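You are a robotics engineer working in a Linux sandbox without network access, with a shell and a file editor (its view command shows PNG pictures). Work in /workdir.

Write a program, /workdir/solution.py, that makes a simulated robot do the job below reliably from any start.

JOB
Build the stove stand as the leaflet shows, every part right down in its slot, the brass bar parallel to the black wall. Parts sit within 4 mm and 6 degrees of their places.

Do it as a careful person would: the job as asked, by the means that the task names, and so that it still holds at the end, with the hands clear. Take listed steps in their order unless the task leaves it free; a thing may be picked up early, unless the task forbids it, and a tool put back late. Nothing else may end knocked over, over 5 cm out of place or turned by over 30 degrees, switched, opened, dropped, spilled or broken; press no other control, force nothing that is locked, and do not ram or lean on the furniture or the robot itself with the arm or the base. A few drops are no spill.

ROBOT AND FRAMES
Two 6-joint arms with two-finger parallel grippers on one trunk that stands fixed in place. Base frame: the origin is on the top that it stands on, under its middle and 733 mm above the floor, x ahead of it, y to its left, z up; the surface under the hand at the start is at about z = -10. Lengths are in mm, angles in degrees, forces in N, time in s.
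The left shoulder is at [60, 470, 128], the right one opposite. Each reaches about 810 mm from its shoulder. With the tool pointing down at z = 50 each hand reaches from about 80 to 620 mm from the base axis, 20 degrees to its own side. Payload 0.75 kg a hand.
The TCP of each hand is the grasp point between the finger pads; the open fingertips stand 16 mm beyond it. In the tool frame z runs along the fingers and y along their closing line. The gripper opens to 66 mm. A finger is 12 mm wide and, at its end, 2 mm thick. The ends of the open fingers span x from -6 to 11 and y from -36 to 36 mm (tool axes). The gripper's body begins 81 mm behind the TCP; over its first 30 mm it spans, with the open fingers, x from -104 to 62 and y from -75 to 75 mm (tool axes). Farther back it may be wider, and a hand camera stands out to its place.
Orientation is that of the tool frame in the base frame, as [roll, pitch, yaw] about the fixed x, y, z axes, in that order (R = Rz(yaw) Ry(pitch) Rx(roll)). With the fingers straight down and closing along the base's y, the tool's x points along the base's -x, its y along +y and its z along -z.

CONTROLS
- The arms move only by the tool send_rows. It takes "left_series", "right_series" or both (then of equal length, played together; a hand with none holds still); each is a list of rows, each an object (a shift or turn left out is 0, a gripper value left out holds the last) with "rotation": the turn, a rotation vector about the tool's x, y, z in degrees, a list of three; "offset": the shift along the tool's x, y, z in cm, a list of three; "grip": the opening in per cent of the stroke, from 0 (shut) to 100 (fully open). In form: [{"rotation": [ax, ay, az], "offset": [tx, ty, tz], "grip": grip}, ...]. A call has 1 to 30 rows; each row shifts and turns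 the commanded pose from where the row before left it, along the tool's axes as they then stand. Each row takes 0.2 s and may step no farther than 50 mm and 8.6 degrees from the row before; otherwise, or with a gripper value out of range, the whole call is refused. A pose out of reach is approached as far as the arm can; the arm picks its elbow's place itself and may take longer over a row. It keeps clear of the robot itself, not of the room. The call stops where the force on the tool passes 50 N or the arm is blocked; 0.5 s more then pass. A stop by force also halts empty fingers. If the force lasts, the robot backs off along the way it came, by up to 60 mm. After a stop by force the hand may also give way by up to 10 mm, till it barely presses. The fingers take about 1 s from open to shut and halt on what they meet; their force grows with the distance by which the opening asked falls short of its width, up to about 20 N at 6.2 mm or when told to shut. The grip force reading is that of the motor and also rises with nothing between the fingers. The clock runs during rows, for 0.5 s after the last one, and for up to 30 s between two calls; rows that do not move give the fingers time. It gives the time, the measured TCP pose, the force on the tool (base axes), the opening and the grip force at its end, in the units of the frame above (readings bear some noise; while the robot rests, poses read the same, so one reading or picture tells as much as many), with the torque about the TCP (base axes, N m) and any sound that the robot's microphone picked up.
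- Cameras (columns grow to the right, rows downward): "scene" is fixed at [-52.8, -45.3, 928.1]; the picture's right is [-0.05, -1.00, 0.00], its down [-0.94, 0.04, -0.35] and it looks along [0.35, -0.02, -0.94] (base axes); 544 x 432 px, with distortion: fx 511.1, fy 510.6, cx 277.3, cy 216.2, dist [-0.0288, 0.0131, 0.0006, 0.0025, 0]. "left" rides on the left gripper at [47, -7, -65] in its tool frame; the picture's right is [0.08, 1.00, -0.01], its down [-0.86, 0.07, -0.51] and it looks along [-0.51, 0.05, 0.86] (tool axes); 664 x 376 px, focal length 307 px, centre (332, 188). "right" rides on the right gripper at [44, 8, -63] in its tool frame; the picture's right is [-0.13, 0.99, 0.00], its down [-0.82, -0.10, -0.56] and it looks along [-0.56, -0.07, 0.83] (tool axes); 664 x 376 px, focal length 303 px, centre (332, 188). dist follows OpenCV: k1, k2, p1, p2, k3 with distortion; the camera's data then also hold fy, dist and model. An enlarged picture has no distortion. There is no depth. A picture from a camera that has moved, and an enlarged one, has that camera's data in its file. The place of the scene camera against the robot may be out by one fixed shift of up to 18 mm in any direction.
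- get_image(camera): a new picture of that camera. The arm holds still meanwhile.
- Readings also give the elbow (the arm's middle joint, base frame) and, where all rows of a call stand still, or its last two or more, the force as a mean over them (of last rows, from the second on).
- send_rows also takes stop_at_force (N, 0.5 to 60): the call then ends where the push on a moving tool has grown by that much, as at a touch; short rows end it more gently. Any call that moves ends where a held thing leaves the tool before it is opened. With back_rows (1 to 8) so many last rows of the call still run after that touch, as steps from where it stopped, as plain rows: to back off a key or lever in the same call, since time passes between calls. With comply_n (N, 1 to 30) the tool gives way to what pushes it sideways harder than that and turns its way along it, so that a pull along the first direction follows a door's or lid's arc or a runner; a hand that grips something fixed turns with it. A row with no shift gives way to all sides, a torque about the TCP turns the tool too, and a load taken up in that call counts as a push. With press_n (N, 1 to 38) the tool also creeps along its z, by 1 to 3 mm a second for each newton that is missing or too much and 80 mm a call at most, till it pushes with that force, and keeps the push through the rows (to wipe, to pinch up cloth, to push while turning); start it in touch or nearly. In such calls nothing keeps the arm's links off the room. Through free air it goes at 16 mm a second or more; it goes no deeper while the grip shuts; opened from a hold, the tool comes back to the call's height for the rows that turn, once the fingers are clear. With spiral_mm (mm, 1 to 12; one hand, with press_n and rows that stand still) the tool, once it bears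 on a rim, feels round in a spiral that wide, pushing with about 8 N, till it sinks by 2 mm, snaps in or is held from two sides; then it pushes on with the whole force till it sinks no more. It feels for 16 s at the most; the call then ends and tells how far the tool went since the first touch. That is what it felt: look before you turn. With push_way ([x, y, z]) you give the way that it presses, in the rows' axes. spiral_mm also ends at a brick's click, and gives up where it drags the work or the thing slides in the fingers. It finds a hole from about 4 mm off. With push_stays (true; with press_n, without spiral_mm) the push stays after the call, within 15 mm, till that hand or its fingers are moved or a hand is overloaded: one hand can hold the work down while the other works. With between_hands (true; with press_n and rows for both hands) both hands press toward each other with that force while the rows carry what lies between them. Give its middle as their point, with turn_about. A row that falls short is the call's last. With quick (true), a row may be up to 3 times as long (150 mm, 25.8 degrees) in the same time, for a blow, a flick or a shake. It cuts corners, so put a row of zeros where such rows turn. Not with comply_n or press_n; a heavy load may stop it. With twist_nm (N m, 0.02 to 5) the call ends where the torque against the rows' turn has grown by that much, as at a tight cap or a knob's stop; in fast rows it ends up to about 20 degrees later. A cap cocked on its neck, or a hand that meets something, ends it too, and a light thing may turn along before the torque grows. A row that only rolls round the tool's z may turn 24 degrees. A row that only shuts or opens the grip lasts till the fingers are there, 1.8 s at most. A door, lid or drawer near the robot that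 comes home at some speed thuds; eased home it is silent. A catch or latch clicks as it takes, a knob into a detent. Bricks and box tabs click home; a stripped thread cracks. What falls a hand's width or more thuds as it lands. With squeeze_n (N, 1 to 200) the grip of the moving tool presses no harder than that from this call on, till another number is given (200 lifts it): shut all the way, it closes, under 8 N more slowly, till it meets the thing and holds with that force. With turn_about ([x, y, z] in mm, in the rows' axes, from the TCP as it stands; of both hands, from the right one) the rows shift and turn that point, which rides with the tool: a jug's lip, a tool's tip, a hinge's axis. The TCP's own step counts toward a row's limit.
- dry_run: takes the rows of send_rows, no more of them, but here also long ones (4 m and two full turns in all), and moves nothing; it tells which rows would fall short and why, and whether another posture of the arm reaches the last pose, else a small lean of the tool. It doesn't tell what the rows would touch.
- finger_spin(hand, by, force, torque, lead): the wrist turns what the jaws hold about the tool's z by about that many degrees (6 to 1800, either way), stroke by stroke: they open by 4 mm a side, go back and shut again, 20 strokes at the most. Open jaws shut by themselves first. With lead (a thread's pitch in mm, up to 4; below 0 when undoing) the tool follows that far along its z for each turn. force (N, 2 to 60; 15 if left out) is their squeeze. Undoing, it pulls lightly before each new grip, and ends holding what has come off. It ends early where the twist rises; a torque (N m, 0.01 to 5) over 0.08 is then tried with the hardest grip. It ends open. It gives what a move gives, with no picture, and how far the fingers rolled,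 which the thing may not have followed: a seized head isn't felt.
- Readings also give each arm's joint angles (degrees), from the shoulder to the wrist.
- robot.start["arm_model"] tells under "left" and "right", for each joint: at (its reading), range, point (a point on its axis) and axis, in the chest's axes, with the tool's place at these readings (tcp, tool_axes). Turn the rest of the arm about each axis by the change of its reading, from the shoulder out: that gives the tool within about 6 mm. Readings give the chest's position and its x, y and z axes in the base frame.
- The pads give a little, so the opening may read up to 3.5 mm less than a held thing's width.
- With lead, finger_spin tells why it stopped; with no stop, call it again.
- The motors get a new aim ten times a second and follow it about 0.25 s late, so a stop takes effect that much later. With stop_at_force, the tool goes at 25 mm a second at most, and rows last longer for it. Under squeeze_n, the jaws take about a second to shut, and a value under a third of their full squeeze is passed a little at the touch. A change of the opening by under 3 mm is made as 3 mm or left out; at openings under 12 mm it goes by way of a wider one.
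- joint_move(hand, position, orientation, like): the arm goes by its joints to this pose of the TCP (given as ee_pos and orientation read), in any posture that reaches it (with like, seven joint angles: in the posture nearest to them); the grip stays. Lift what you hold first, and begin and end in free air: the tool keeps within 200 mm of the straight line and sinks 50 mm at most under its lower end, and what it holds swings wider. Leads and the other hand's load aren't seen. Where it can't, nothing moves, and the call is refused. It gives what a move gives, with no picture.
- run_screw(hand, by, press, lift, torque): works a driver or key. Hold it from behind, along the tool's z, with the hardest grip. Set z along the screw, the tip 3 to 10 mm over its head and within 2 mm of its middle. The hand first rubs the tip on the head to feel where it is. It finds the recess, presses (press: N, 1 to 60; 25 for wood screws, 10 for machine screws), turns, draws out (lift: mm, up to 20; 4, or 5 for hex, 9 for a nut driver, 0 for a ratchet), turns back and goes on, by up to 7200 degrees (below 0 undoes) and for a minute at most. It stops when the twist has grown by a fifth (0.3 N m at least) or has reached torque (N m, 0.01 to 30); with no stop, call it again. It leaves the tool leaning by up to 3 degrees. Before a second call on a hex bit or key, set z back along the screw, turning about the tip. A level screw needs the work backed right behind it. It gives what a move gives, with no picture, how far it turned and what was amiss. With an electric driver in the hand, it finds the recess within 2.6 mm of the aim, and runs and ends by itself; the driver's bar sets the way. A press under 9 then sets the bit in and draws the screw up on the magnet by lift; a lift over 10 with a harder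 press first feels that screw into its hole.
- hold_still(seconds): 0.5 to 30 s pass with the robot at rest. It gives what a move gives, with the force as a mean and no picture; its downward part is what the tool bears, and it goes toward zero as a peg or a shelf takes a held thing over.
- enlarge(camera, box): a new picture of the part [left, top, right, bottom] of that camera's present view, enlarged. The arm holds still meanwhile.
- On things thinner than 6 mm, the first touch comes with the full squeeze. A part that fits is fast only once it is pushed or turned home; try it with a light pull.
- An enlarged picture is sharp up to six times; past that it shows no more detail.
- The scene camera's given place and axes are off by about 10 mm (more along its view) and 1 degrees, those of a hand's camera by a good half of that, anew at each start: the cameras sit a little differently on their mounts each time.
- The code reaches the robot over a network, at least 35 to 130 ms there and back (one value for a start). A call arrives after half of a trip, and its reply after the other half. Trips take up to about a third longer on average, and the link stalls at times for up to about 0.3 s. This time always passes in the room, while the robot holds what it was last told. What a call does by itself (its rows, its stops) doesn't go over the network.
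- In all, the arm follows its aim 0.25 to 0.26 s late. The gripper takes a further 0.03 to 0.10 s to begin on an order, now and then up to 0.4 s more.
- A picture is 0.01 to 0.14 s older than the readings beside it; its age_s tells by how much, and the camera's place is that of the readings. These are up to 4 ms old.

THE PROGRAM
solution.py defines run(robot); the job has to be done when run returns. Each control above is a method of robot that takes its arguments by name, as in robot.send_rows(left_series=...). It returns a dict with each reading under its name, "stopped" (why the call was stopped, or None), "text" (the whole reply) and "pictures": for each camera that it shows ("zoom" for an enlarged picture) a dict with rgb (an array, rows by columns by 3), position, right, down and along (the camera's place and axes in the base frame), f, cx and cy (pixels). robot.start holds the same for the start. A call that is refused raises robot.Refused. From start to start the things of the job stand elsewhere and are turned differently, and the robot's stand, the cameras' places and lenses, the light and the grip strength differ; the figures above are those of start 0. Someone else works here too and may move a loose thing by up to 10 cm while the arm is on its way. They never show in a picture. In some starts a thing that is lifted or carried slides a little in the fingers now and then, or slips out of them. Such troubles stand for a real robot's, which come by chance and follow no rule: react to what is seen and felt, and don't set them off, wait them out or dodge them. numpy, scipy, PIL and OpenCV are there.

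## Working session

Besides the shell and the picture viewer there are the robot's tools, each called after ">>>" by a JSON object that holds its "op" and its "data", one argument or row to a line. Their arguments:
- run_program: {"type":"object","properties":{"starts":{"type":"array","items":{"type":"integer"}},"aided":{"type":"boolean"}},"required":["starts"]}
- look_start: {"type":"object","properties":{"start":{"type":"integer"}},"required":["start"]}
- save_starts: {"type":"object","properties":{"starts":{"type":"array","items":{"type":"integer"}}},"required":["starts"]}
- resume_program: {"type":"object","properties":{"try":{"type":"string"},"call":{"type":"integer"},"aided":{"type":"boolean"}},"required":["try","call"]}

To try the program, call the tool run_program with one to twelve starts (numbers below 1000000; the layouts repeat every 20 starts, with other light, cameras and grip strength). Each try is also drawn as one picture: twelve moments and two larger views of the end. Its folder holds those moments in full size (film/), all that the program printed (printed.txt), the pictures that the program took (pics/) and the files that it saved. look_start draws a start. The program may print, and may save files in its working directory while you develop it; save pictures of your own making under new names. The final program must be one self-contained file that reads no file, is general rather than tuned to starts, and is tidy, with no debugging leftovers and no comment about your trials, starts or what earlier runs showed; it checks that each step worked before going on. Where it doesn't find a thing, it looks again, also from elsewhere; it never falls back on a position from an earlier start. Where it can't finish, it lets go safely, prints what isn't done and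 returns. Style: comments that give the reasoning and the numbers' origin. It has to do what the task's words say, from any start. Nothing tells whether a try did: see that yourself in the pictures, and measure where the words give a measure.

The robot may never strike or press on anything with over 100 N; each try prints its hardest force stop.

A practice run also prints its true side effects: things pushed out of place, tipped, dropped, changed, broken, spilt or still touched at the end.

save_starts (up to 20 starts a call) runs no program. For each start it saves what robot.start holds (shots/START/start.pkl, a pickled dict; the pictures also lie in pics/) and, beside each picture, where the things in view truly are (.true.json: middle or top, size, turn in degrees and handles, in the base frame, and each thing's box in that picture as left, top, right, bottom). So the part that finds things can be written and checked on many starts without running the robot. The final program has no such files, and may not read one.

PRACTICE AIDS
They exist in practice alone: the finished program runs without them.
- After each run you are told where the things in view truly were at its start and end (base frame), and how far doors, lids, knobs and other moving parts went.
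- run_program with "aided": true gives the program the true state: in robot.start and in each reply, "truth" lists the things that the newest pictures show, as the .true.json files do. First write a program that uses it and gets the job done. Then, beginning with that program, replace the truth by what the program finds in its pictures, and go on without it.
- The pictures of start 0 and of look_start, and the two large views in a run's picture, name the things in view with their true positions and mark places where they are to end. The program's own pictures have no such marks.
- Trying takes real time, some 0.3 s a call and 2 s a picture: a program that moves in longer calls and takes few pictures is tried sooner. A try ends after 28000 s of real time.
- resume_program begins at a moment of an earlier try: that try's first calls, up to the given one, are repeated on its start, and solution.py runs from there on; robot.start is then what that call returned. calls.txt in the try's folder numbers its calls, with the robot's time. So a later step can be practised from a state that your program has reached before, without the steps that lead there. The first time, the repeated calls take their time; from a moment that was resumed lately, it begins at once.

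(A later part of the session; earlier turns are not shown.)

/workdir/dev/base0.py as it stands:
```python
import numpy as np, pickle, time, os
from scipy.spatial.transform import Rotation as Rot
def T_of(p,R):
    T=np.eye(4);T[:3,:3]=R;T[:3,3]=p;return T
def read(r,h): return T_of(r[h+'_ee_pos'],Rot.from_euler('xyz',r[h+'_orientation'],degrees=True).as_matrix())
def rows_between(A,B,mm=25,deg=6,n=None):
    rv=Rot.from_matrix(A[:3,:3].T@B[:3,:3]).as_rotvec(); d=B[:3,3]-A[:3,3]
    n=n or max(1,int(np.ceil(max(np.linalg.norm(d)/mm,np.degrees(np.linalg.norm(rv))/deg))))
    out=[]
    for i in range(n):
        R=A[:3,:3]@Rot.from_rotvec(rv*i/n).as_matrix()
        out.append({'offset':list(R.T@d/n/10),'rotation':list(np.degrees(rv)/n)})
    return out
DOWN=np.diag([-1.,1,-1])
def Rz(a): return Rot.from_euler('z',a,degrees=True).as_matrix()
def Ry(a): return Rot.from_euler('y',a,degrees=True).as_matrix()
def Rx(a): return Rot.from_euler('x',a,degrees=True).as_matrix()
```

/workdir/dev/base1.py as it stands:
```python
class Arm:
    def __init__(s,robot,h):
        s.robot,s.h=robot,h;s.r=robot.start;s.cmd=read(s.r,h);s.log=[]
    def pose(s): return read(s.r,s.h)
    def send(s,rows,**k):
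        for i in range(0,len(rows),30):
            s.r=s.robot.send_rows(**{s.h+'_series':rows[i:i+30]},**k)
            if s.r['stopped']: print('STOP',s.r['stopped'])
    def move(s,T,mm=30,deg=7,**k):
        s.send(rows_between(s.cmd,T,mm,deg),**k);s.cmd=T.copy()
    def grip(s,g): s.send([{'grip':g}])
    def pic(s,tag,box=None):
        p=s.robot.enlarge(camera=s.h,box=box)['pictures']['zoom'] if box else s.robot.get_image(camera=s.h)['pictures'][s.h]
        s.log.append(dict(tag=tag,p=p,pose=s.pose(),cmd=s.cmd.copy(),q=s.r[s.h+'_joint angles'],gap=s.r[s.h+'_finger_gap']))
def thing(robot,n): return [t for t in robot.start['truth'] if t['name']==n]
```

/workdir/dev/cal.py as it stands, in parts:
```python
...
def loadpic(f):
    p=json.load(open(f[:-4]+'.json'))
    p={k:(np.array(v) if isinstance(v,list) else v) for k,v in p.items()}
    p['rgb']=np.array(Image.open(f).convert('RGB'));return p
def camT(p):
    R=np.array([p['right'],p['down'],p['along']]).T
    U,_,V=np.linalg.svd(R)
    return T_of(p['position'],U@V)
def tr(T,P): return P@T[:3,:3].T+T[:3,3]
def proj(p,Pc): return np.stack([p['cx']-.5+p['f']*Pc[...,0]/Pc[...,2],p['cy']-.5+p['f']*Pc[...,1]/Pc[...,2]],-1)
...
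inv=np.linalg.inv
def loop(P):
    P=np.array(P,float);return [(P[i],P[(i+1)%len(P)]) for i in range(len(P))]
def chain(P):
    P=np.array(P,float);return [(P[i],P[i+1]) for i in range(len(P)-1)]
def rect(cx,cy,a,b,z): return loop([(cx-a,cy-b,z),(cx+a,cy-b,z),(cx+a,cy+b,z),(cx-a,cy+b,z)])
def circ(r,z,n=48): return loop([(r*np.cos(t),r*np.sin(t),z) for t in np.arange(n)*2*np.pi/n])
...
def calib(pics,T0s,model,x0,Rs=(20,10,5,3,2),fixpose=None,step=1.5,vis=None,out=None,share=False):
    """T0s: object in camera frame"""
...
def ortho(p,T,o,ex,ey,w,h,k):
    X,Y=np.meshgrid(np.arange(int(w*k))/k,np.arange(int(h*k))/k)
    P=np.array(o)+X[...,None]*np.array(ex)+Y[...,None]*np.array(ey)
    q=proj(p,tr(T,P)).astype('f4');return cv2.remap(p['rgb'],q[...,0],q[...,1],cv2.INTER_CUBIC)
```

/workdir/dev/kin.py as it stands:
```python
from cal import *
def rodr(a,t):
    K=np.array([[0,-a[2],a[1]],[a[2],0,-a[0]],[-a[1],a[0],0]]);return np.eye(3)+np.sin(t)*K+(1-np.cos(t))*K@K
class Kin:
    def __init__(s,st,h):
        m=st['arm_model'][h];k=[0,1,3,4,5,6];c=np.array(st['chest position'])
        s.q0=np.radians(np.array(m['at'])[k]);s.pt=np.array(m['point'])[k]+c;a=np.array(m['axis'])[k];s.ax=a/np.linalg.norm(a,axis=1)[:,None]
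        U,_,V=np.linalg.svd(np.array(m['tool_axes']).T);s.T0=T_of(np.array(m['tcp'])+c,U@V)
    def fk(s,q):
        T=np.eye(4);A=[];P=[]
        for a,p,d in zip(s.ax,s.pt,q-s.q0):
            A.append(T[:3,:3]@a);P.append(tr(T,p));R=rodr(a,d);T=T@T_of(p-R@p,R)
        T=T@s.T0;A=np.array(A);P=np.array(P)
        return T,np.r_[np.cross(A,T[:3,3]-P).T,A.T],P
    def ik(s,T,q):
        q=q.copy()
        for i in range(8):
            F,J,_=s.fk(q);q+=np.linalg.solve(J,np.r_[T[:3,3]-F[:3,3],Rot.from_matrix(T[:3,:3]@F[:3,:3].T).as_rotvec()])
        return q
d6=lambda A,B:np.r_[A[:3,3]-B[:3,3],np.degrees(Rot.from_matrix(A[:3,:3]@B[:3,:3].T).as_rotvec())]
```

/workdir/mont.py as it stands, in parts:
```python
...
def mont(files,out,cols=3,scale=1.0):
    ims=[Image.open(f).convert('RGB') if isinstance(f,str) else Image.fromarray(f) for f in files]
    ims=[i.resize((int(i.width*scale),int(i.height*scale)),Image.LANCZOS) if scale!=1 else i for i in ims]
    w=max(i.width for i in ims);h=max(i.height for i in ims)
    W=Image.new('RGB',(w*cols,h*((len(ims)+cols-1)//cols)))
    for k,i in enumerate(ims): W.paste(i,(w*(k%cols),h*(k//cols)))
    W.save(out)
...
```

```bash
cd /workdir && (cat dev/base0.py dev/base1.py; echo "def tr(T,P): return P@T[:3,:3].T+T[:3,3]"; tail -n +2 dev/kin.py; cat <<'E'
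def run(robot):
    L,R=Arm(robot,'left'),Arm(robot,'right')
    F=np.array(thing(robot,'cast foot')[0]['centre'])
    R.move(T_of([300,-400,250],DOWN))
    k=Kin(robot.start,'left')
    L.move(T_of(F+[0,20,110],Rz(-60)@Ry(10)@DOWN),mm=10,deg=4)
    q=k.ik(L.cmd,np.radians(np.delete(L.r['left_joint angles'],2)))
    rec=[]
    for j,d in enumerate([.03,.03,.06,.06,.06,.1]):
        for sg,n in ((1,25),(-1,50)):
            for i in range(n):
                q[j]+=np.radians(d*sg);L.move(k.fk(q)[0])
                p=robot.enlarge(camera='left',box=[100,0,564,262])['pictures']['zoom']
                rec.append((j,q.copy(),L.r,p))
        q[j]+=np.radians(d*25);L.move(k.fk(q)[0])
    pickle.dump((rec,robot.start),open('log.pkl','wb'))
    L.move(T_of(F+[0,0,150],DOWN));L.grip(0)
    L.move(T_of(F+[105,20,100],DOWN));L.move(T_of(F+[105,20,18],DOWN),mm=8)
    for i in range(10):
        L.move(T_of(F+[105-11*(i+1),20,14],DOWN),mm=4);print(L.r['left_ee_pos'],L.r['left_contact_force'])
        if L.r['stopped']:break
    L.send([{'offset':[-.5,0,-3]}]*4)
E
) > solution.py
```

```text
(no output)
```

>>> {"op": "run_program", "data": {
  "starts": [38],
  "aided": true
}}

```text
start 38: the program ran to its end; ended at 450 s after 923 calls; force stops 0; side effects: none; picture: runs/007_start38/film.png
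truly, at the start (base frame, mm): cast foot middle [297.0, 5.0, 7.0], turned 167.0 degrees; priming dish middle [219.0, 399.0, 3.0], turned -112.0 degrees; purple burner middle [107.0, 228.0, 12.0], turned -51.0 degrees; grooved post middle [369.0, 271.0, 44.0], turned 157.0 degrees; grooved post middle [350.0, 230.0, 44.0], turned 68.0 degrees; grooved post middle [331.0, 189.0, 44.0], turned 65.0 degrees; grooved post middle [311.0, 147.0, 44.0], turned 65.0 degrees; vented wall middle [281.0, -305.0, 33.0], turned -168.0 degrees; vented wall middle [274.0, -272.0, 33.0], turned -168.0 degrees; vented wall middle [267.0, -238.0, 33.0], turned -168.0 degrees; port wall middle [261.0, -206.0, 33.0], turned -168.0 degrees; brass cross bar middle [247.0, -136.0, 17.0], turned -168.0 degrees; steel cross bar middle [254.0, -170.0, 17.0], turned -168.0 degrees; post holder middle [340.0, 209.0, 6.0], turned -115.0 degrees; plate holder middle [264.0, -221.0, 5.0], turned -78.0 degrees; leaflet middle [586.0, 133.0, 120.0], turned -88.0 degrees
truly, at the end (base frame, mm): cast foot middle [247.0, 8.0, 7.0], turned -176.0 degrees; priming dish middle [219.0, 399.0, 3.0], turned -112.0 degrees; purple burner middle [107.0, 228.0, 12.0], turned -51.0 degrees; grooved post middle [369.0, 271.0, 44.0], turned 157.0 degrees; grooved post middle [350.0, 230.0, 44.0], turned 68.0 degrees; grooved post middle [331.0, 189.0, 44.0], turned 65.0 degrees; grooved post middle [311.0, 147.0, 44.0], turned 65.0 degrees; vented wall middle [281.0, -305.0, 33.0], turned -168.0 degrees; vented wall middle [274.0, -272.0, 33.0], turned -168.0 degrees; vented wall middle [267.0, -238.0, 33.0], turned -168.0 degrees; port wall middle [261.0, -206.0, 33.0], turned -168.0 degrees; brass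 cross bar middle [247.0, -136.0, 17.0], turned -168.0 degrees; steel cross bar middle [254.0, -170.0, 17.0], turned -168.0 degrees; post holder middle [340.0, 209.0, 6.0], turned -115.0 degrees; plate holder middle [264.0, -221.0, 5.0], turned -78.0 degrees; leaflet middle [586.0, 133.0, 120.0], turned -88.0 degrees
[394.4, 26.5, 9.8] [7.4, -10.2, -1.5]
[386.8, 27.0, 10.4] [10.1, -11.6, -2.9]
[384.5, 31.4, 12.5] [12.9, -11.0, -0.7]
[380.5, 35.9, 14.2] [13.0, -8.7, -1.2]
[375.6, 38.6, 15.7] [14.6, -7.5, 0.0]
[369.2, 41.4, 17.5] [15.0, -6.5, 1.1]
[362.8, 42.9, 18.1] [15.4, -6.8, 2.2]
[354.3, 44.4, 19.0] [15.7, -5.6, 1.3]
[345.9, 45.0, 19.7] [15.6, -3.8, 2.0]
[334.7, 44.6, 19.1] [14.4, -3.3, 1.5]
```

```bash
df -h /workdir | tail -1; du -sh /workdir/runs
```

```text
/dev/vda        252G  2.1G   80G   3% /
731M	/workdir/runs
```

```bash
cd /workdir/dev && cat > plot.py <<'E'
import numpy as np,cv2
from PIL import Image
COL=[(0,0,0),(220,0,0),(0,150,0),(0,0,255),(200,120,0),(150,0,150)]
def panel(series,title='',w=520,h=300):
    im=np.full((h,w,3),255,np.uint8)
    series=[(np.arange(len(s)),np.array(s)) if not isinstance(s,tuple) else s for s in series]
    X=np.concatenate([s[0] for s in series]);Y=np.concatenate([s[1] for s in series])
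    x0,x1,y0,y1=X.min(),X.max(),Y.min(),Y.max()
    for (x,y),c in zip(series,COL):
        P=np.stack([45+(np.array(x)-x0)/(x1-x0+1e-9)*(w-55),h-20-(np.array(y)-y0)/(y1-y0+1e-9)*(h-45)],1).astype(np.int32)
        cv2.polylines(im,[P],False,c,1,cv2.LINE_AA)
        for p in P:cv2.circle(im,tuple(map(int,p)),2,c,-1)
    for t,o in((f'{y1:.2f}',(0,28)),(f'{y0:.2f}',(0,h-20)),(title,(80,14)),(f'{x0:.1f}',(40,h-4)),(f'{x1:.1f}',(w-50,h-4))):cv2.putText(im,t,o,0,.42,(0,0,0),1,cv2.LINE_AA)
    return im
E
cat > c4.py <<'E'
from kin import *
from plot import *
import sys; sys.path.insert(0,'..'); from mont import mont
np.set_printoptions(precision=2,suppress=True,linewidth=200)
rec,st=pickle.load(open('../runs/007_start38/log.pkl','rb'));k=Kin(st,'left')
def model(x):
    a,h,r=52.1,9.4,30.06
    E=rect(0,0,75,75,0)+circ(r,0)
    for sx in(-1,1):
        for sy in(-1,1):E+=rect(a*sx,a*sy,h,h,0)
    return E
s=136.3/150;F=T_of([297,5,7+12*s],Rz(167))
p=rec[0][3];T=inv(camT(p))@F;T[:3,3]/=s
E=np.array(model(0));P=np.concatenate([a+(b-a)*np.arange(0,1,2/np.linalg.norm(b-a))[:,None] for a,b in E])
g=cv2.GaussianBlur(p['rgb'].astype('f4').mean(2),(0,0),1);g=cv2.GaussianBlur(np.minimum(np.hypot(*np.gradient(g)),4),(0,0),2);G=np.pad(g,1000)
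best=(0,)
for yw in (-6,-3,0,3,6):
  for dz in (-16,-8,0,8,16):
    T1=T@T_of([0,0,dz],Rz(yw));uv=proj(p,tr(T1,P)).astype(int)+1000
    b=max((G[uv[:,1]+j,uv[:,0]+i].sum(),i,j) for i in range(-60,60,2) for j in range(-60,60,2))
    if b[0]>best[0]:best=b+(T1,)
b=best;T=b[3];T[:2,3]+=np.array(b[1:3])*T[2,3]/p['f']
x,Ts,r=calib([p],[T],model,[0],Rs=(8,6,4,3,2));T=Ts[0]
D=[];EE=model(0)
for j,qc,r,p in rec:
    T=calib([p],[T],lambda x:E,[0],Rs=(8,3,2),step=2.5)[1][0];T1=T.copy();T1[:3,3]*=s
    tool=F@inv(T1)@inv(camT(p))@read(r,'left')
    qr=k.ik(read(r,'left'),qc);tau=k.fk(qr)[1].T@np.r_[np.array(r['left_contact_force'])/1000,r['left_wrist_torque']]
    D.append((j,*np.degrees([qc[j],qr[j],k.ik(tool,qc)[j]]),r['left_joint angles'][[0,1,3,4,5,6][j]],tau[j]))
D=np.array(D);o=[]
for j in range(6):
    d=D[D[:,0]==j];print(j,'Nm/deg',np.polyfit(d[:,2]-d[:,1],d[:,5],1));d=d-d[0];o.append(panel([d[:,1],d[:,2],d[:,3]],f'j{j+1} cmd black read red true green'))
mont(o,'../pics/a.png')
E
python3 c4.py
```

```text
0 Nm/deg [ 0.72 -0.06]
1 Nm/deg [ 1.16 -0.3 ]
2 Nm/deg [-1.36 -1.09]
3 Nm/deg [0.21 0.05]
4 Nm/deg [ 1.22 -0.51]
5 Nm/deg [ 0.03 -0.  ]
```

View /workdir/pics/a.png

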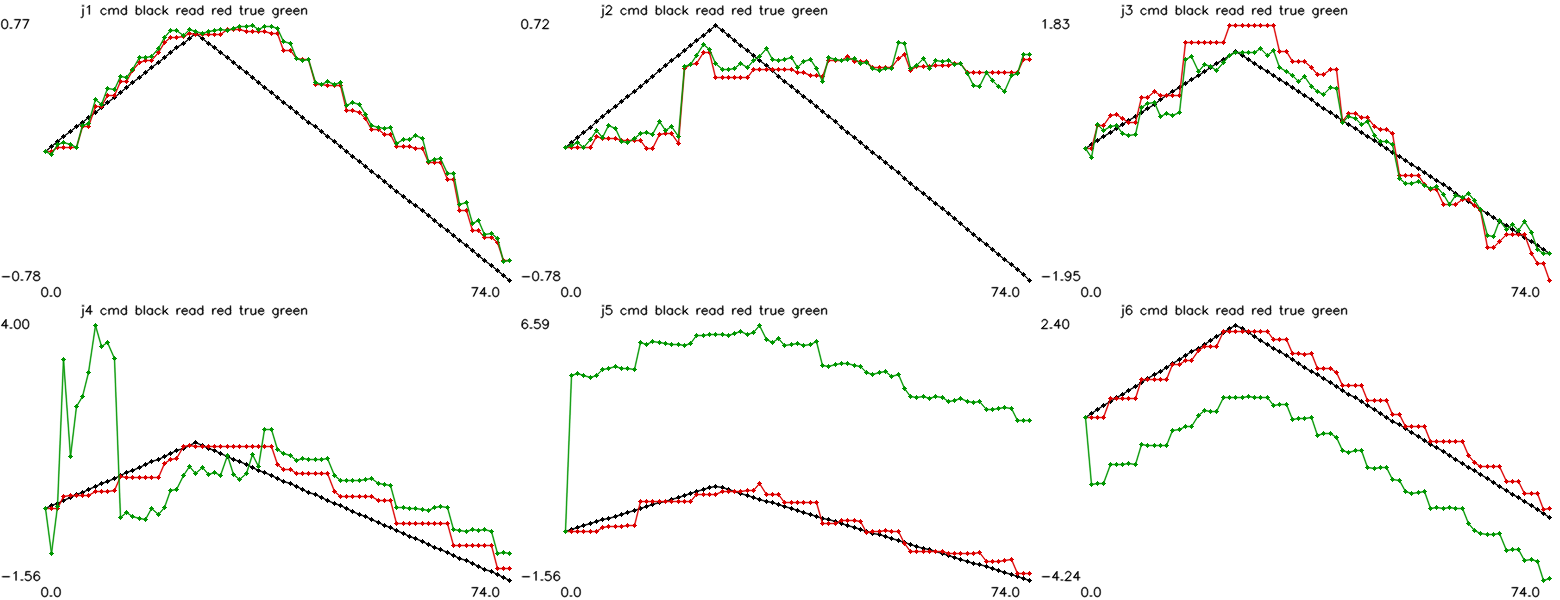

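```bash
cd /workdir && rm -rf runs/007_start38/pics runs/007_start38/log.pkl; (cat dev/base0.py dev/base1.py; echo "def tr(T,P): return P@T[:3,:3].T+T[:3,3]"; tail -n +2 dev/kin.py) > dev/pre.py; cat dev/pre.py - > solution.py <<'E'
def run(robot):
    np.set_printoptions(precision=2,suppress=True,linewidth=200)
    L,R=Arm(robot,'left'),Arm(robot,'right')
    F=np.array(thing(robot,'cast foot')[0]['centre'])
    R.move(T_of([300,-400,250],DOWN))
    k=Kin(robot.start,'left')
    T0=T_of(F+[0,20,110],Rz(-60)@Ry(10)@DOWN)
    L.move(T0,mm=10,deg=4)
    q0=k.ik(L.cmd,np.radians(np.delete(L.r['left_joint angles'],2)))
    rng=np.random.default_rng(0)
    def path(Ts):
        rows=[]
        for T in Ts: rows+=rows_between(L.cmd,T,45,8);L.cmd=T
        L.send(rows)
    up=lambda T,z:T_of([0,0,z],np.eye(3))@T
    A=np.radians([1.5,-2.5,2.5,2,2,2])
    jp=lambda T,fs,A=A:[k.fk(k.ik(T,q0)+A*f)[0] for f in fs]
    kinds={'v4':lambda T:[up(T,z) for z in [10,20,20,16,12,8,4,0]],
      'v1':lambda T:[up(T,z) for z in [10,20]+list(range(20,-1,-1))],
      'v8':lambda T:[up(T,z) for z in [20,40,40,32,24,16,8,0]],
      'j5':lambda T:jp(T,[.5,1,1,.8,.6,.4,.2,0]),
      'j5n':lambda T:jp(T,[.5,1,1,.8,.6,.4,.2,0],A*[1,1,-1,1,1,1]),
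      'j15':lambda T:jp(T,[.5,1]+list(np.linspace(1,0,16))),
      'j2':lambda T:jp(T,[.5,1,1,.5,0]),
      'j1':lambda T:jp(T,[1,1,0]),
      'dith':lambda T:jp(T,[(-1)**i*(1-i/14) for i in range(15)]),
      'dith2':lambda T:jp(T,[(-1)**i*(1-i/28) for i in range(29)]),
      'dith4':lambda T:jp(T,[(-1)**(i//2)*(1-i/28)*.6 for i in range(29)]),
    }
    out=open('o.txt','w')
    for n,f in kinds.items():
        E=[];Q=[]
        for i in range(12):
            T=T_of(rng.uniform(-1,1,3),np.eye(3))@T0
            path(f(T));tip=T_of([0,0,70],np.eye(3))
            E.append(d6(L.pose()@tip,T@tip));Q.append(np.degrees(k.ik(L.pose(),q0)-k.ik(T,q0)))
        print(n,'tip sd',np.std(E[1:],0)[:3],'q mean',np.mean(Q[1:],0),'sd',np.std(Q[1:],0),file=out)
    out.close()
    L.move(T_of(F+[0,0,150],DOWN));L.grip(0)
    L.move(T_of(F+[105,40,100],DOWN));L.move(T_of(F+[105,40,18],DOWN),mm=8)
    L.move(T_of(F+[-70,20,14],DOWN),mm=4)
    L.move(T_of(F+[-20,40,14],DOWN),mm=8)
    L.send([{'offset':[-.5,0,-3]}]*4)
E
```

```text
(no output)
```

>>> {"op": "run_program", "data": {
  "starts": [38],
  "aided": true
}}

```text
start 38: the program ran to its end; ended at 511 s after 154 calls; force stops 0; side effects: none; picture: runs/008_start38/film.png
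truly, at the start (base frame, mm): cast foot middle [297.0, 5.0, 7.0], turned 167.0 degrees; priming dish middle [219.0, 399.0, 3.0], turned -112.0 degrees; purple burner middle [107.0, 228.0, 12.0], turned -51.0 degrees; grooved post middle [369.0, 271.0, 44.0], turned 157.0 degrees; grooved post middle [350.0, 230.0, 44.0], turned 68.0 degrees; grooved post middle [331.0, 189.0, 44.0], turned 65.0 degrees; grooved post middle [311.0, 147.0, 44.0], turned 65.0 degrees; vented wall middle [281.0, -305.0, 33.0], turned -168.0 degrees; vented wall middle [274.0, -272.0, 33.0], turned -168.0 degrees; vented wall middle [267.0, -238.0, 33.0], turned -168.0 degrees; port wall middle [261.0, -206.0, 33.0], turned -168.0 degrees; brass cross bar middle [247.0, -136.0, 17.0], turned -168.0 degrees; steel cross bar middle [254.0, -170.0, 17.0], turned -168.0 degrees; post holder middle [340.0, 209.0, 6.0], turned -115.0 degrees; plate holder middle [264.0, -221.0, 5.0], turned -78.0 degrees; leaflet middle [586.0, 133.0, 120.0], turned -88.0 degrees
truly, at the end (base frame, mm): cast foot middle [191.0, -26.0, 7.0], turned 179.0 degrees; priming dish middle [219.0, 399.0, 3.0], turned -112.0 degrees; purple burner middle [107.0, 228.0, 12.0], turned -51.0 degrees; grooved post middle [369.0, 271.0, 44.0], turned 157.0 degrees; grooved post middle [350.0, 230.0, 44.0], turned 68.0 degrees; grooved post middle [331.0, 189.0, 44.0], turned 65.0 degrees; grooved post middle [311.0, 147.0, 44.0], turned 65.0 degrees; vented wall middle [281.0, -305.0, 33.0], turned -168.0 degrees; vented wall middle [274.0, -272.0, 33.0], turned -168.0 degrees; vented wall middle [267.0, -238.0, 33.0], turned -168.0 degrees; port wall middle [261.0, -206.0, 33.0], turned -168.0 degrees; brass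 cross bar middle [247.0, -136.0, 17.0], turned -168.0 degrees; steel cross bar middle [254.0, -170.0, 17.0], turned -168.0 degrees; post holder middle [340.0, 209.0, 6.0], turned -115.0 degrees; plate holder middle [264.0, -221.0, 5.0], turned -78.0 degrees; leaflet middle [586.0, 133.0, 120.0], turned -88.0 degrees
```

```bash
cd /workdir; cat runs/008*/o.txt
```

```text
v4 tip sd [0.36 0.62 2.19] q mean [ 0.04  0.76 -1.72 -0.36  1.02  0.19] sd [0.06 0.23 0.23 0.01 0.16 0.05]
v1 tip sd [0.86 1.42 2.52] q mean [ 0.    1.66 -3.29 -0.37  1.42  0.21] sd [0.03 0.55 0.7  0.01 0.21 0.04]
v8 tip sd [0.5  0.67 3.18] q mean [ 0.06  3.41 -4.34 -0.37  1.6   0.19] sd [0.06 0.3  0.21 0.04 0.13 0.05]
j5 tip sd [0.67 0.8  0.51] q mean [ 0.17  2.42 -3.65 -0.16  1.64  0.29] sd [0.1  0.23 0.44 0.11 0.26 0.16]
j5n tip sd [0.48 0.48 0.64] q mean [ 0.21  2.23 -4.01 -0.07  1.21  0.27] sd [0.05 0.24 0.44 0.07 0.29 0.14]
j15 tip sd [1.24 1.23 0.72] q mean [ 0.05  2.57 -3.79 -0.2   1.62  0.41] sd [0.13 0.16 0.3  0.11 0.33 0.1 ]
j2 tip sd [0.73 0.67 0.4 ] q mean [-0.28  2.52 -3.58 -0.13  1.75  0.38] sd [0.06 0.23 0.42 0.12 0.31 0.15]
j1 tip sd [1.03 1.31 0.9 ] q mean [-0.3   2.84 -4.08 -0.17  1.88  0.34] sd [0.1  0.38 0.69 0.1  0.43 0.1 ]
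dith tip sd [0.86 0.66 2.57] q mean [-0.27  3.37 -4.   -0.34  1.57  0.13] sd [0.07 0.31 0.22 0.07 0.14 0.12]
dith2 tip sd [0.6  0.75 1.5 ] q mean [-0.1   3.32 -4.07 -0.39  1.77  0.36] sd [0.08 0.16 0.18 0.1  0.13 0.14]
dith4 tip sd [0.31 0.93 0.95] q mean [-0.29  2.74 -2.86 -0.24  0.89  0.52] sd [0.11 0.3  0.55 0.18 0.33 0.11]
```

```bash
cd /workdir && cat dev/pre.py - > solution.py <<'E'
def run(robot):
    L,R=Arm(robot,'left'),Arm(robot,'right')
    F=np.array([250,120,0])
    R.move(T_of([300,-400,250],DOWN))
    k=Kin(robot.start,'left')
    T0=T_of(F+[0,0,170],Rz(-60)@Ry(10)@DOWN)
    L.move(T0,mm=10,deg=4)
    q0=k.ik(L.cmd,np.radians(np.delete(L.r['left_joint angles'],2)))
    rec=[]
    def path(Ts,n):
        rows=[]
        for T in Ts: rows+=rows_between(L.cmd,T,45,8);L.cmd=T
        L.send(rows);rec.append((n,L.cmd,L.r))
    up=lambda T,z:T_of([0,0,z],np.eye(3))@T
    A=np.radians([1.5,-2.5,2.5,2,2,2])
    jp=lambda T,fs,A=A:[k.fk(k.ik(T,q0)+A*f)[0] for f in fs]
    for i in range(15): path([up(T0,z) for z in [10,20,20,16,12,8,4,0]],'v4')
    for i in range(15): path([up(T0,z) for z in [10,20]+list(range(20,-1,-1))],'v1')
    for i in range(15): path([T0]*10,'still')
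    for i in range(8):
        path([up(T0,z) for z in range(0,41,4)]+[up(T0,40)]*10,'up');path([up(T0,z) for z in range(40,-1,-4)]+[T0]*10,'down')
    for i in range(15): path(jp(T0,[.5,1,1,.8,.6,.4,.2,0]),'j5')
    for i in range(40): path([up(T0,i*.25)],'creep')
    for i in range(40): path([up(T0,10-i*.25)],'creep')
    pickle.dump((rec,robot.start),open('log.pkl','wb'))
E
```

```text
(no output)
```

>>> {"op": "run_program", "data": {
  "starts": [38]
}}

```text
start 38: the program ran to its end; ended at 332 s after 158 calls; force stops 0; side effects: none; picture: runs/009_start38/film.png
truly, at the start (base frame, mm): cast foot middle [297.0, 5.0, 7.0], turned 167.0 degrees; priming dish middle [219.0, 399.0, 3.0], turned -112.0 degrees; purple burner middle [107.0, 228.0, 12.0], turned -51.0 degrees; grooved post middle [369.0, 271.0, 44.0], turned 157.0 degrees; grooved post middle [350.0, 230.0, 44.0], turned 68.0 degrees; grooved post middle [331.0, 189.0, 44.0], turned 65.0 degrees; grooved post middle [311.0, 147.0, 44.0], turned 65.0 degrees; vented wall middle [281.0, -305.0, 33.0], turned -168.0 degrees; vented wall middle [274.0, -272.0, 33.0], turned -168.0 degrees; vented wall middle [267.0, -238.0, 33.0], turned -168.0 degrees; port wall middle [261.0, -206.0, 33.0], turned -168.0 degrees; brass cross bar middle [247.0, -136.0, 17.0], turned -168.0 degrees; steel cross bar middle [254.0, -170.0, 17.0], turned -168.0 degrees; post holder middle [340.0, 209.0, 6.0], turned -115.0 degrees; plate holder middle [264.0, -221.0, 5.0], turned -78.0 degrees; leaflet middle [586.0, 133.0, 120.0], turned -88.0 degrees
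truly, at the end (base frame, mm): cast foot middle [297.0, 5.0, 7.0], turned 167.0 degrees; priming dish middle [219.0, 399.0, 3.0], turned -112.0 degrees; purple burner middle [107.0, 228.0, 12.0], turned -51.0 degrees; grooved post middle [369.0, 271.0, 44.0], turned 157.0 degrees; grooved post middle [350.0, 230.0, 44.0], turned 68.0 degrees; grooved post middle [331.0, 189.0, 44.0], turned 65.0 degrees; grooved post middle [311.0, 147.0, 44.0], turned 65.0 degrees; vented wall middle [281.0, -305.0, 33.0], turned -168.0 degrees; vented wall middle [274.0, -272.0, 33.0], turned -168.0 degrees; vented wall middle [267.0, -238.0, 33.0], turned -168.0 degrees; port wall middle [261.0, -206.0, 33.0], turned -168.0 degrees; brass cross bar middle [247.0, -136.0, 17.0], turned -168.0 degrees; steel cross bar middle [254.0, -170.0, 17.0], turned -168.0 degrees; post holder middle [340.0, 209.0, 6.0], turned -115.0 degrees; plate holder middle [264.0, -221.0, 5.0], turned -78.0 degrees; leaflet middle [586.0, 133.0, 120.0], turned -88.0 degrees
```

```bash
cd /workdir/dev && cat > c5.py <<'E'
from kin import *
from plot import *
import sys; sys.path.insert(0,'..'); from mont import mont
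rec,st=pickle.load(open(sorted(glob.glob('../runs/*/log.pkl'))[-1],'rb'));k=Kin(st,'left')
print({kk for n,c,r in rec for kk in r}-set(st))
E=[];Q=[];TA=[]
for n,c,r in rec:
    q=k.ik(read(r,'left'),np.radians(np.delete(r['left_joint angles'],2)))
    E.append(d6(read(r,'left'),c));Q.append(np.degrees(q-k.ik(c,q)))
    TA.append(k.fk(q)[1].T@np.r_[np.array(r.get('left_mean force',r['left_contact_force']))/1000,r['left_wrist_torque']])
E,Q,TA=map(np.array,(E,Q,TA))
mont([panel(list(E.T[:3]),'xyz'),panel(list(Q.T[:3]),'q123'),panel(list(TA.T[:3]),'tau123'),panel(list(E.T[3:]),'rot'),panel(list(Q.T[3:]),'q456'),panel(list(TA.T[3:]),'tau456')],'../pics/a.png')
E
python3 c5.py
```

```text
{'right_mean force', 'left_mean force', "left joints allow a turn about the tool's z of"}
```

View /workdir/pics/a.png

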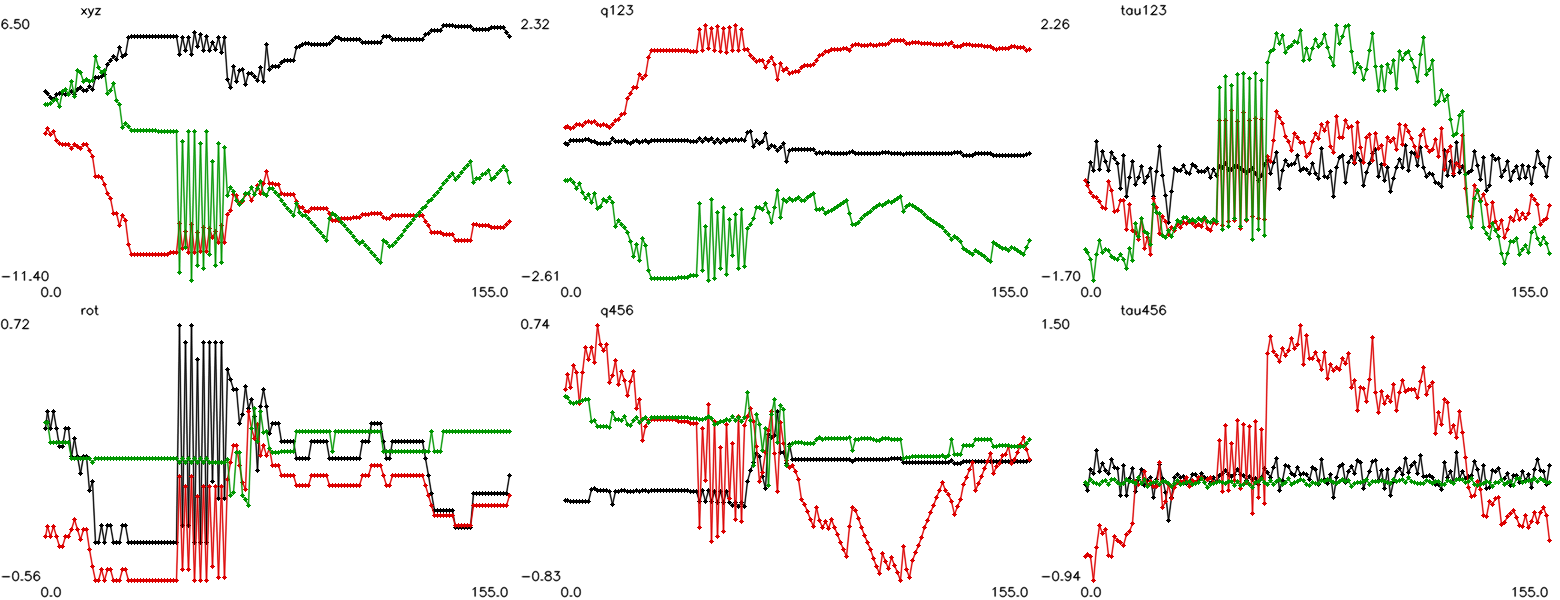

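```bash
cd /workdir/dev && cat >> cal.py <<'E'
def coarse(p,T,E,rng=120,st=2,yaws=(0,),dzs=(0,),sig=2):
    P=np.concatenate([a+(b-a)*np.arange(0,1,2/np.linalg.norm(b-a))[:,None] for a,b in np.array(E)])
    im=cv2.GaussianBlur(p['rgb'].astype('f4'),(0,0),sig);g=np.sqrt((np.gradient(im,axis=0)**2+np.gradient(im,axis=1)**2).sum(2))
    G=np.pad(cv2.GaussianBlur(np.minimum(g,6),(0,0),2),3000);best=(0,)
    for yw in yaws:
      for dz in dzs:
        T1=T@T_of([0,0,0],Rz(yw));T1[:3,3]*=1+dz;uv=proj(p,tr(T1,P)).astype(int)+3000
        b=max((G[uv[:,1]+j,uv[:,0]+i].sum(),i,j) for i in range(-rng,rng,st) for j in range(-rng,rng,st))
        if b[0]>best[0]:best=b+(T1,)
    T=best[3];T[:2,3]+=np.array(best[1:3])*T[2,3]/p['f'];return T
def grid(im,x0,y0,k,sy=-1,st=10):
    im=im.copy();h,w=im.shape[:2]
    for x in range(-200,200,st):
        u=int(round((x-x0)*k))
        if 0<=u<w: im[::6,u]=(0,255,255);cv2.putText(im,str(x),(u+1,10),0,.35,(0,0,255),1)
        v=int(round((x-y0)*k*sy))
        if 0<=v<h: im[v,::6]=(0,255,255);cv2.putText(im,str(x),(0,v-1),0,.35,(0,0,255),1)
    return im
E
cat > c6.py <<'E'
from cal import *
import sys; sys.path.insert(0,'..'); from mont import mont
np.set_printoptions(precision=2,suppress=True,linewidth=200)
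# holder frame: x along the row from brass bar to last wall, z=0 at the table
out=[];O=[]
for st,n,n2,c,s,yaw,sd in [(17,6,4,(303,-163,4),146/150,-78,-1),(10,7,4,(142,-260,4),134/150,-89,1)]:
    def model(x):
        E=rect(0,0,115,75,20)+chain([(-115*sd,-75,0),(115*sd,-75,0),(115*sd,75,0)])[:1]
        for i in range(4):
            X=x[i]+sd*1.25;E+=chain([(X,-x[6],22),(X,-x[6],x[7]),(X,-6,x[7])])+chain([(X-sd*2.5,6,x[7]),(X-sd*2.5,x[6],x[7])])
        E+=chain([(x[3 if sd>0 else 0]+sd*1.25,x[6],22),(x[3 if sd>0 else 0]+sd*1.25,x[6],x[7])])
        for i in (4,5):
            X=x[i]+sd*1.25;E+=chain([(X-sd*2.5,-20,x[9]),(X-sd*2.5,20,x[9])])+chain([(X,x[8],21),(X,x[8],33)])+chain([(X-sd*2.5,-x[8],21),(X-sd*2.5,-x[8],33)])
        return E
    x0=[-19,19,57,95,-95,-57,47,76,64,34]
    p=loadpic(f'../runs/003_start{st}/pics/00{n}_zoom.png');p2=loadpic(f'../runs/003_start{st}/pics/00{n2}_zoom.png')
    T=inv(camT(p))@T_of(np.array(c)-[0,0,10*s],Rz(yaw));T[:3,3]/=s
    T=coarse(p,T,model(x0),80)
    x,Ts,r=calib([p],[T],model,x0,Rs=(5,4,3,3,2),out=out);T=Ts[0];print(x,r)
    O+=[grid(ortho(p2,T,(X+sd*1.25,-70,38),(0,1,0),(0,0,-1),140,22,11),-70,38,11,st=5) for X in (-95,-57)]
    O+=[grid(ortho(p if st==17 else p2,T,(x[3 if st==17 else 0]+sd*1.25,-70,80),(0,1,0),(0,0,-1),140,20,11),-70,80,11,st=5)]
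Image.fromarray(np.concatenate(O)).save('../pics/a.png')
E
python3 c6.py
```

```text
[-14.89  19.65  57.72  95.37 -95.27 -57.15  48.13  75.85  64.06  34.35] 0.19098661197699984
[-17.82  18.71  56.81  94.91 -95.43 -57.34  46.78  75.79  63.94  34.  ] 0.21737065107857384
```

View /workdir/pics/a.png

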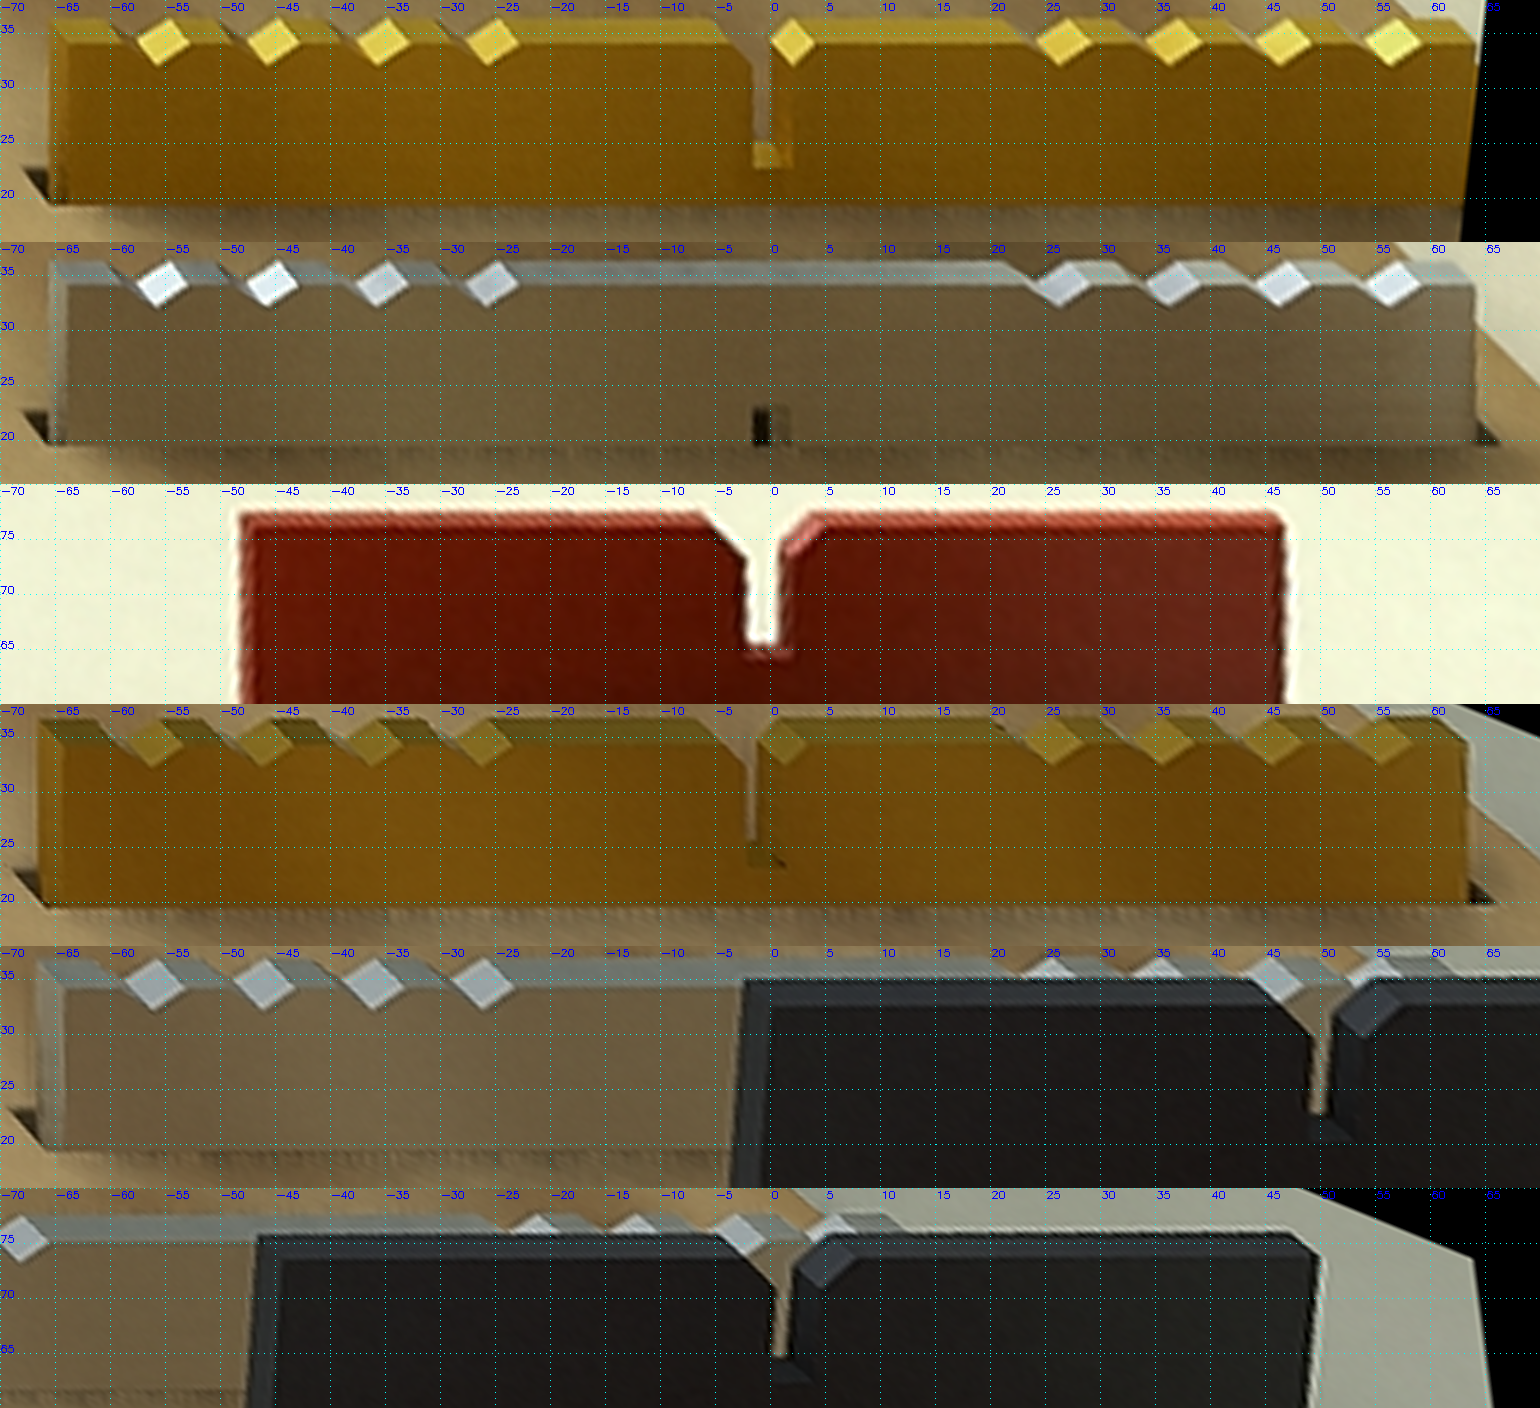

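```bash
cd /workdir/dev && cat > c7.py <<'E'
from cal import *
import sys; sys.path.insert(0,'..'); from mont import mont
np.set_printoptions(precision=2,suppress=True,linewidth=200)
def cross(h,g,d,z):
    P=[]
    for k in range(4): P+=[Rz(90*k)@v for v in np.array([(h,-h,z),(h,-g,z),(h-d,-g,z),(h-d,g,z),(h,g,z)])]
    return loop(P)
out=[];O=[]
for st,n,c,s,yaw in [(17,5,(283,344,5),146/150,-82),(8,6,(413,269,8),133/150,-102)]:
    def model(x):
        E=rect(0,0,105,30,22)
        for i in range(4): E+=[(a+[x[i],0,0],b+[x[i],0,0]) for a,b in cross(x[4],x[5],x[6],x[7])]
        return E
    x0=[-75,-25,25,75,9,1.9,5,99]
    p=loadpic(f'../runs/003_start{st}/pics/00{n}_zoom.png')
    T=inv(camT(p))@T_of(np.array(c)-[0,0,11*s],Rz(yaw));T[:3,3]/=s
    T=coarse(p,T,model(x0),80,yaws=(-1,0,1),dzs=(-.01,0,.01),sig=1)
    x,Ts,r=calib([p],[T],model,x0,Rs=(5,4,3,3,2),out=out);T=Ts[0];print(x,r)
    O+=[grid(ortho(p,T,(-90,15,z),(1,0,0),(0,-1,0),180,30,8),-90,15,8,st=10) for z in (22,x[7])]
Image.fromarray(np.concatenate(O[2:])).save('../pics/a.png')
# round parts: side profile by ortho view through the axis
for n,c,r0 in((2,(157,220,2),None),(3,(120,23,11),None)):
    p=loadpic(f'../runs/003_start10/pics/00{n}_zoom.png');out.append(p['rgb'])
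L,R,st=pickle.load(open('../runs/006_start18/log.pkl','rb'))
mont(out[2:]+[L[i]['p']['rgb'] for i in (41,42,69,97)],'../pics/b.png',3,.8)
mont([f'../shots/{s}/pics/000_{h}.png' for s in range(10) for h in('left','right')],'../pics/c.png',5,.45)
for s in range(20):
    d=pickle.load(open(f'../shots/{s}/start.pkl','rb'));o=[]
    for h in('left','right'):
        p=d['pictures'][h];M=inv(read(d,h))@camT(p);o+=[M[:3,3].round().astype(int),M[:3,2].round(2),int(p['f']),p['rgb'].shape[:2],'dist' in p]
    if s<8 or any(o[4::5]) or o[3]!=(376,664):print(*o)
E
python3 c7.py
```

```text
[-75.04 -25.16  24.88  75.04   9.08   1.8    5.05  98.8 ] 0.09451244964008565
[-75.1  -25.06  24.97  75.02   8.95   1.87   4.97  97.86] 0.06850894421731886
[ 46  -8 -66] [-0.51  0.05  0.86] 307 (376, 664) False [ 43   8 -63] [-0.56 -0.07  0.83] 303 (376, 664) False
[ 44  -1 -64] [-0.63  0.11  0.77] 318 (376, 664) False [ 47   6 -67] [-0.63 -0.02  0.77] 281 (376, 664) False
[ 55  -6 -67] [-0.63  0.02  0.78] 317 (376, 664) False [ 44  -2 -63] [-0.59  0.01  0.81] 319 (376, 664) False
[ 50   2 -67] [-0.63  0.07  0.77] 303 (376, 664) False [ 45   4 -65] [-0.57 -0.05  0.82] 264 (376, 664) False
[ 48  -5 -65] [-0.64  0.07  0.77] 272 (376, 664) False [ 43   7 -62] [-0.54 -0.08  0.84] 256 (376, 664) False
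[ 49  -1 -65] [-0.63  0.08  0.78] 301 (376, 664) False [ 45   3 -63] [-0.57  0.01  0.82] 300 (376, 664) False
[ 49  -2 -68] [-0.56  0.01  0.83] 262 (376, 664) False [ 50  -1 -65] [-0.6  -0.07  0.8 ] 275 (376, 664) False
[ 44  -3 -64] [-0.51  0.06  0.86] 289 (376, 664) False [ 52   0 -63] [-0.57 -0.01  0.82] 307 (376, 664) False
```

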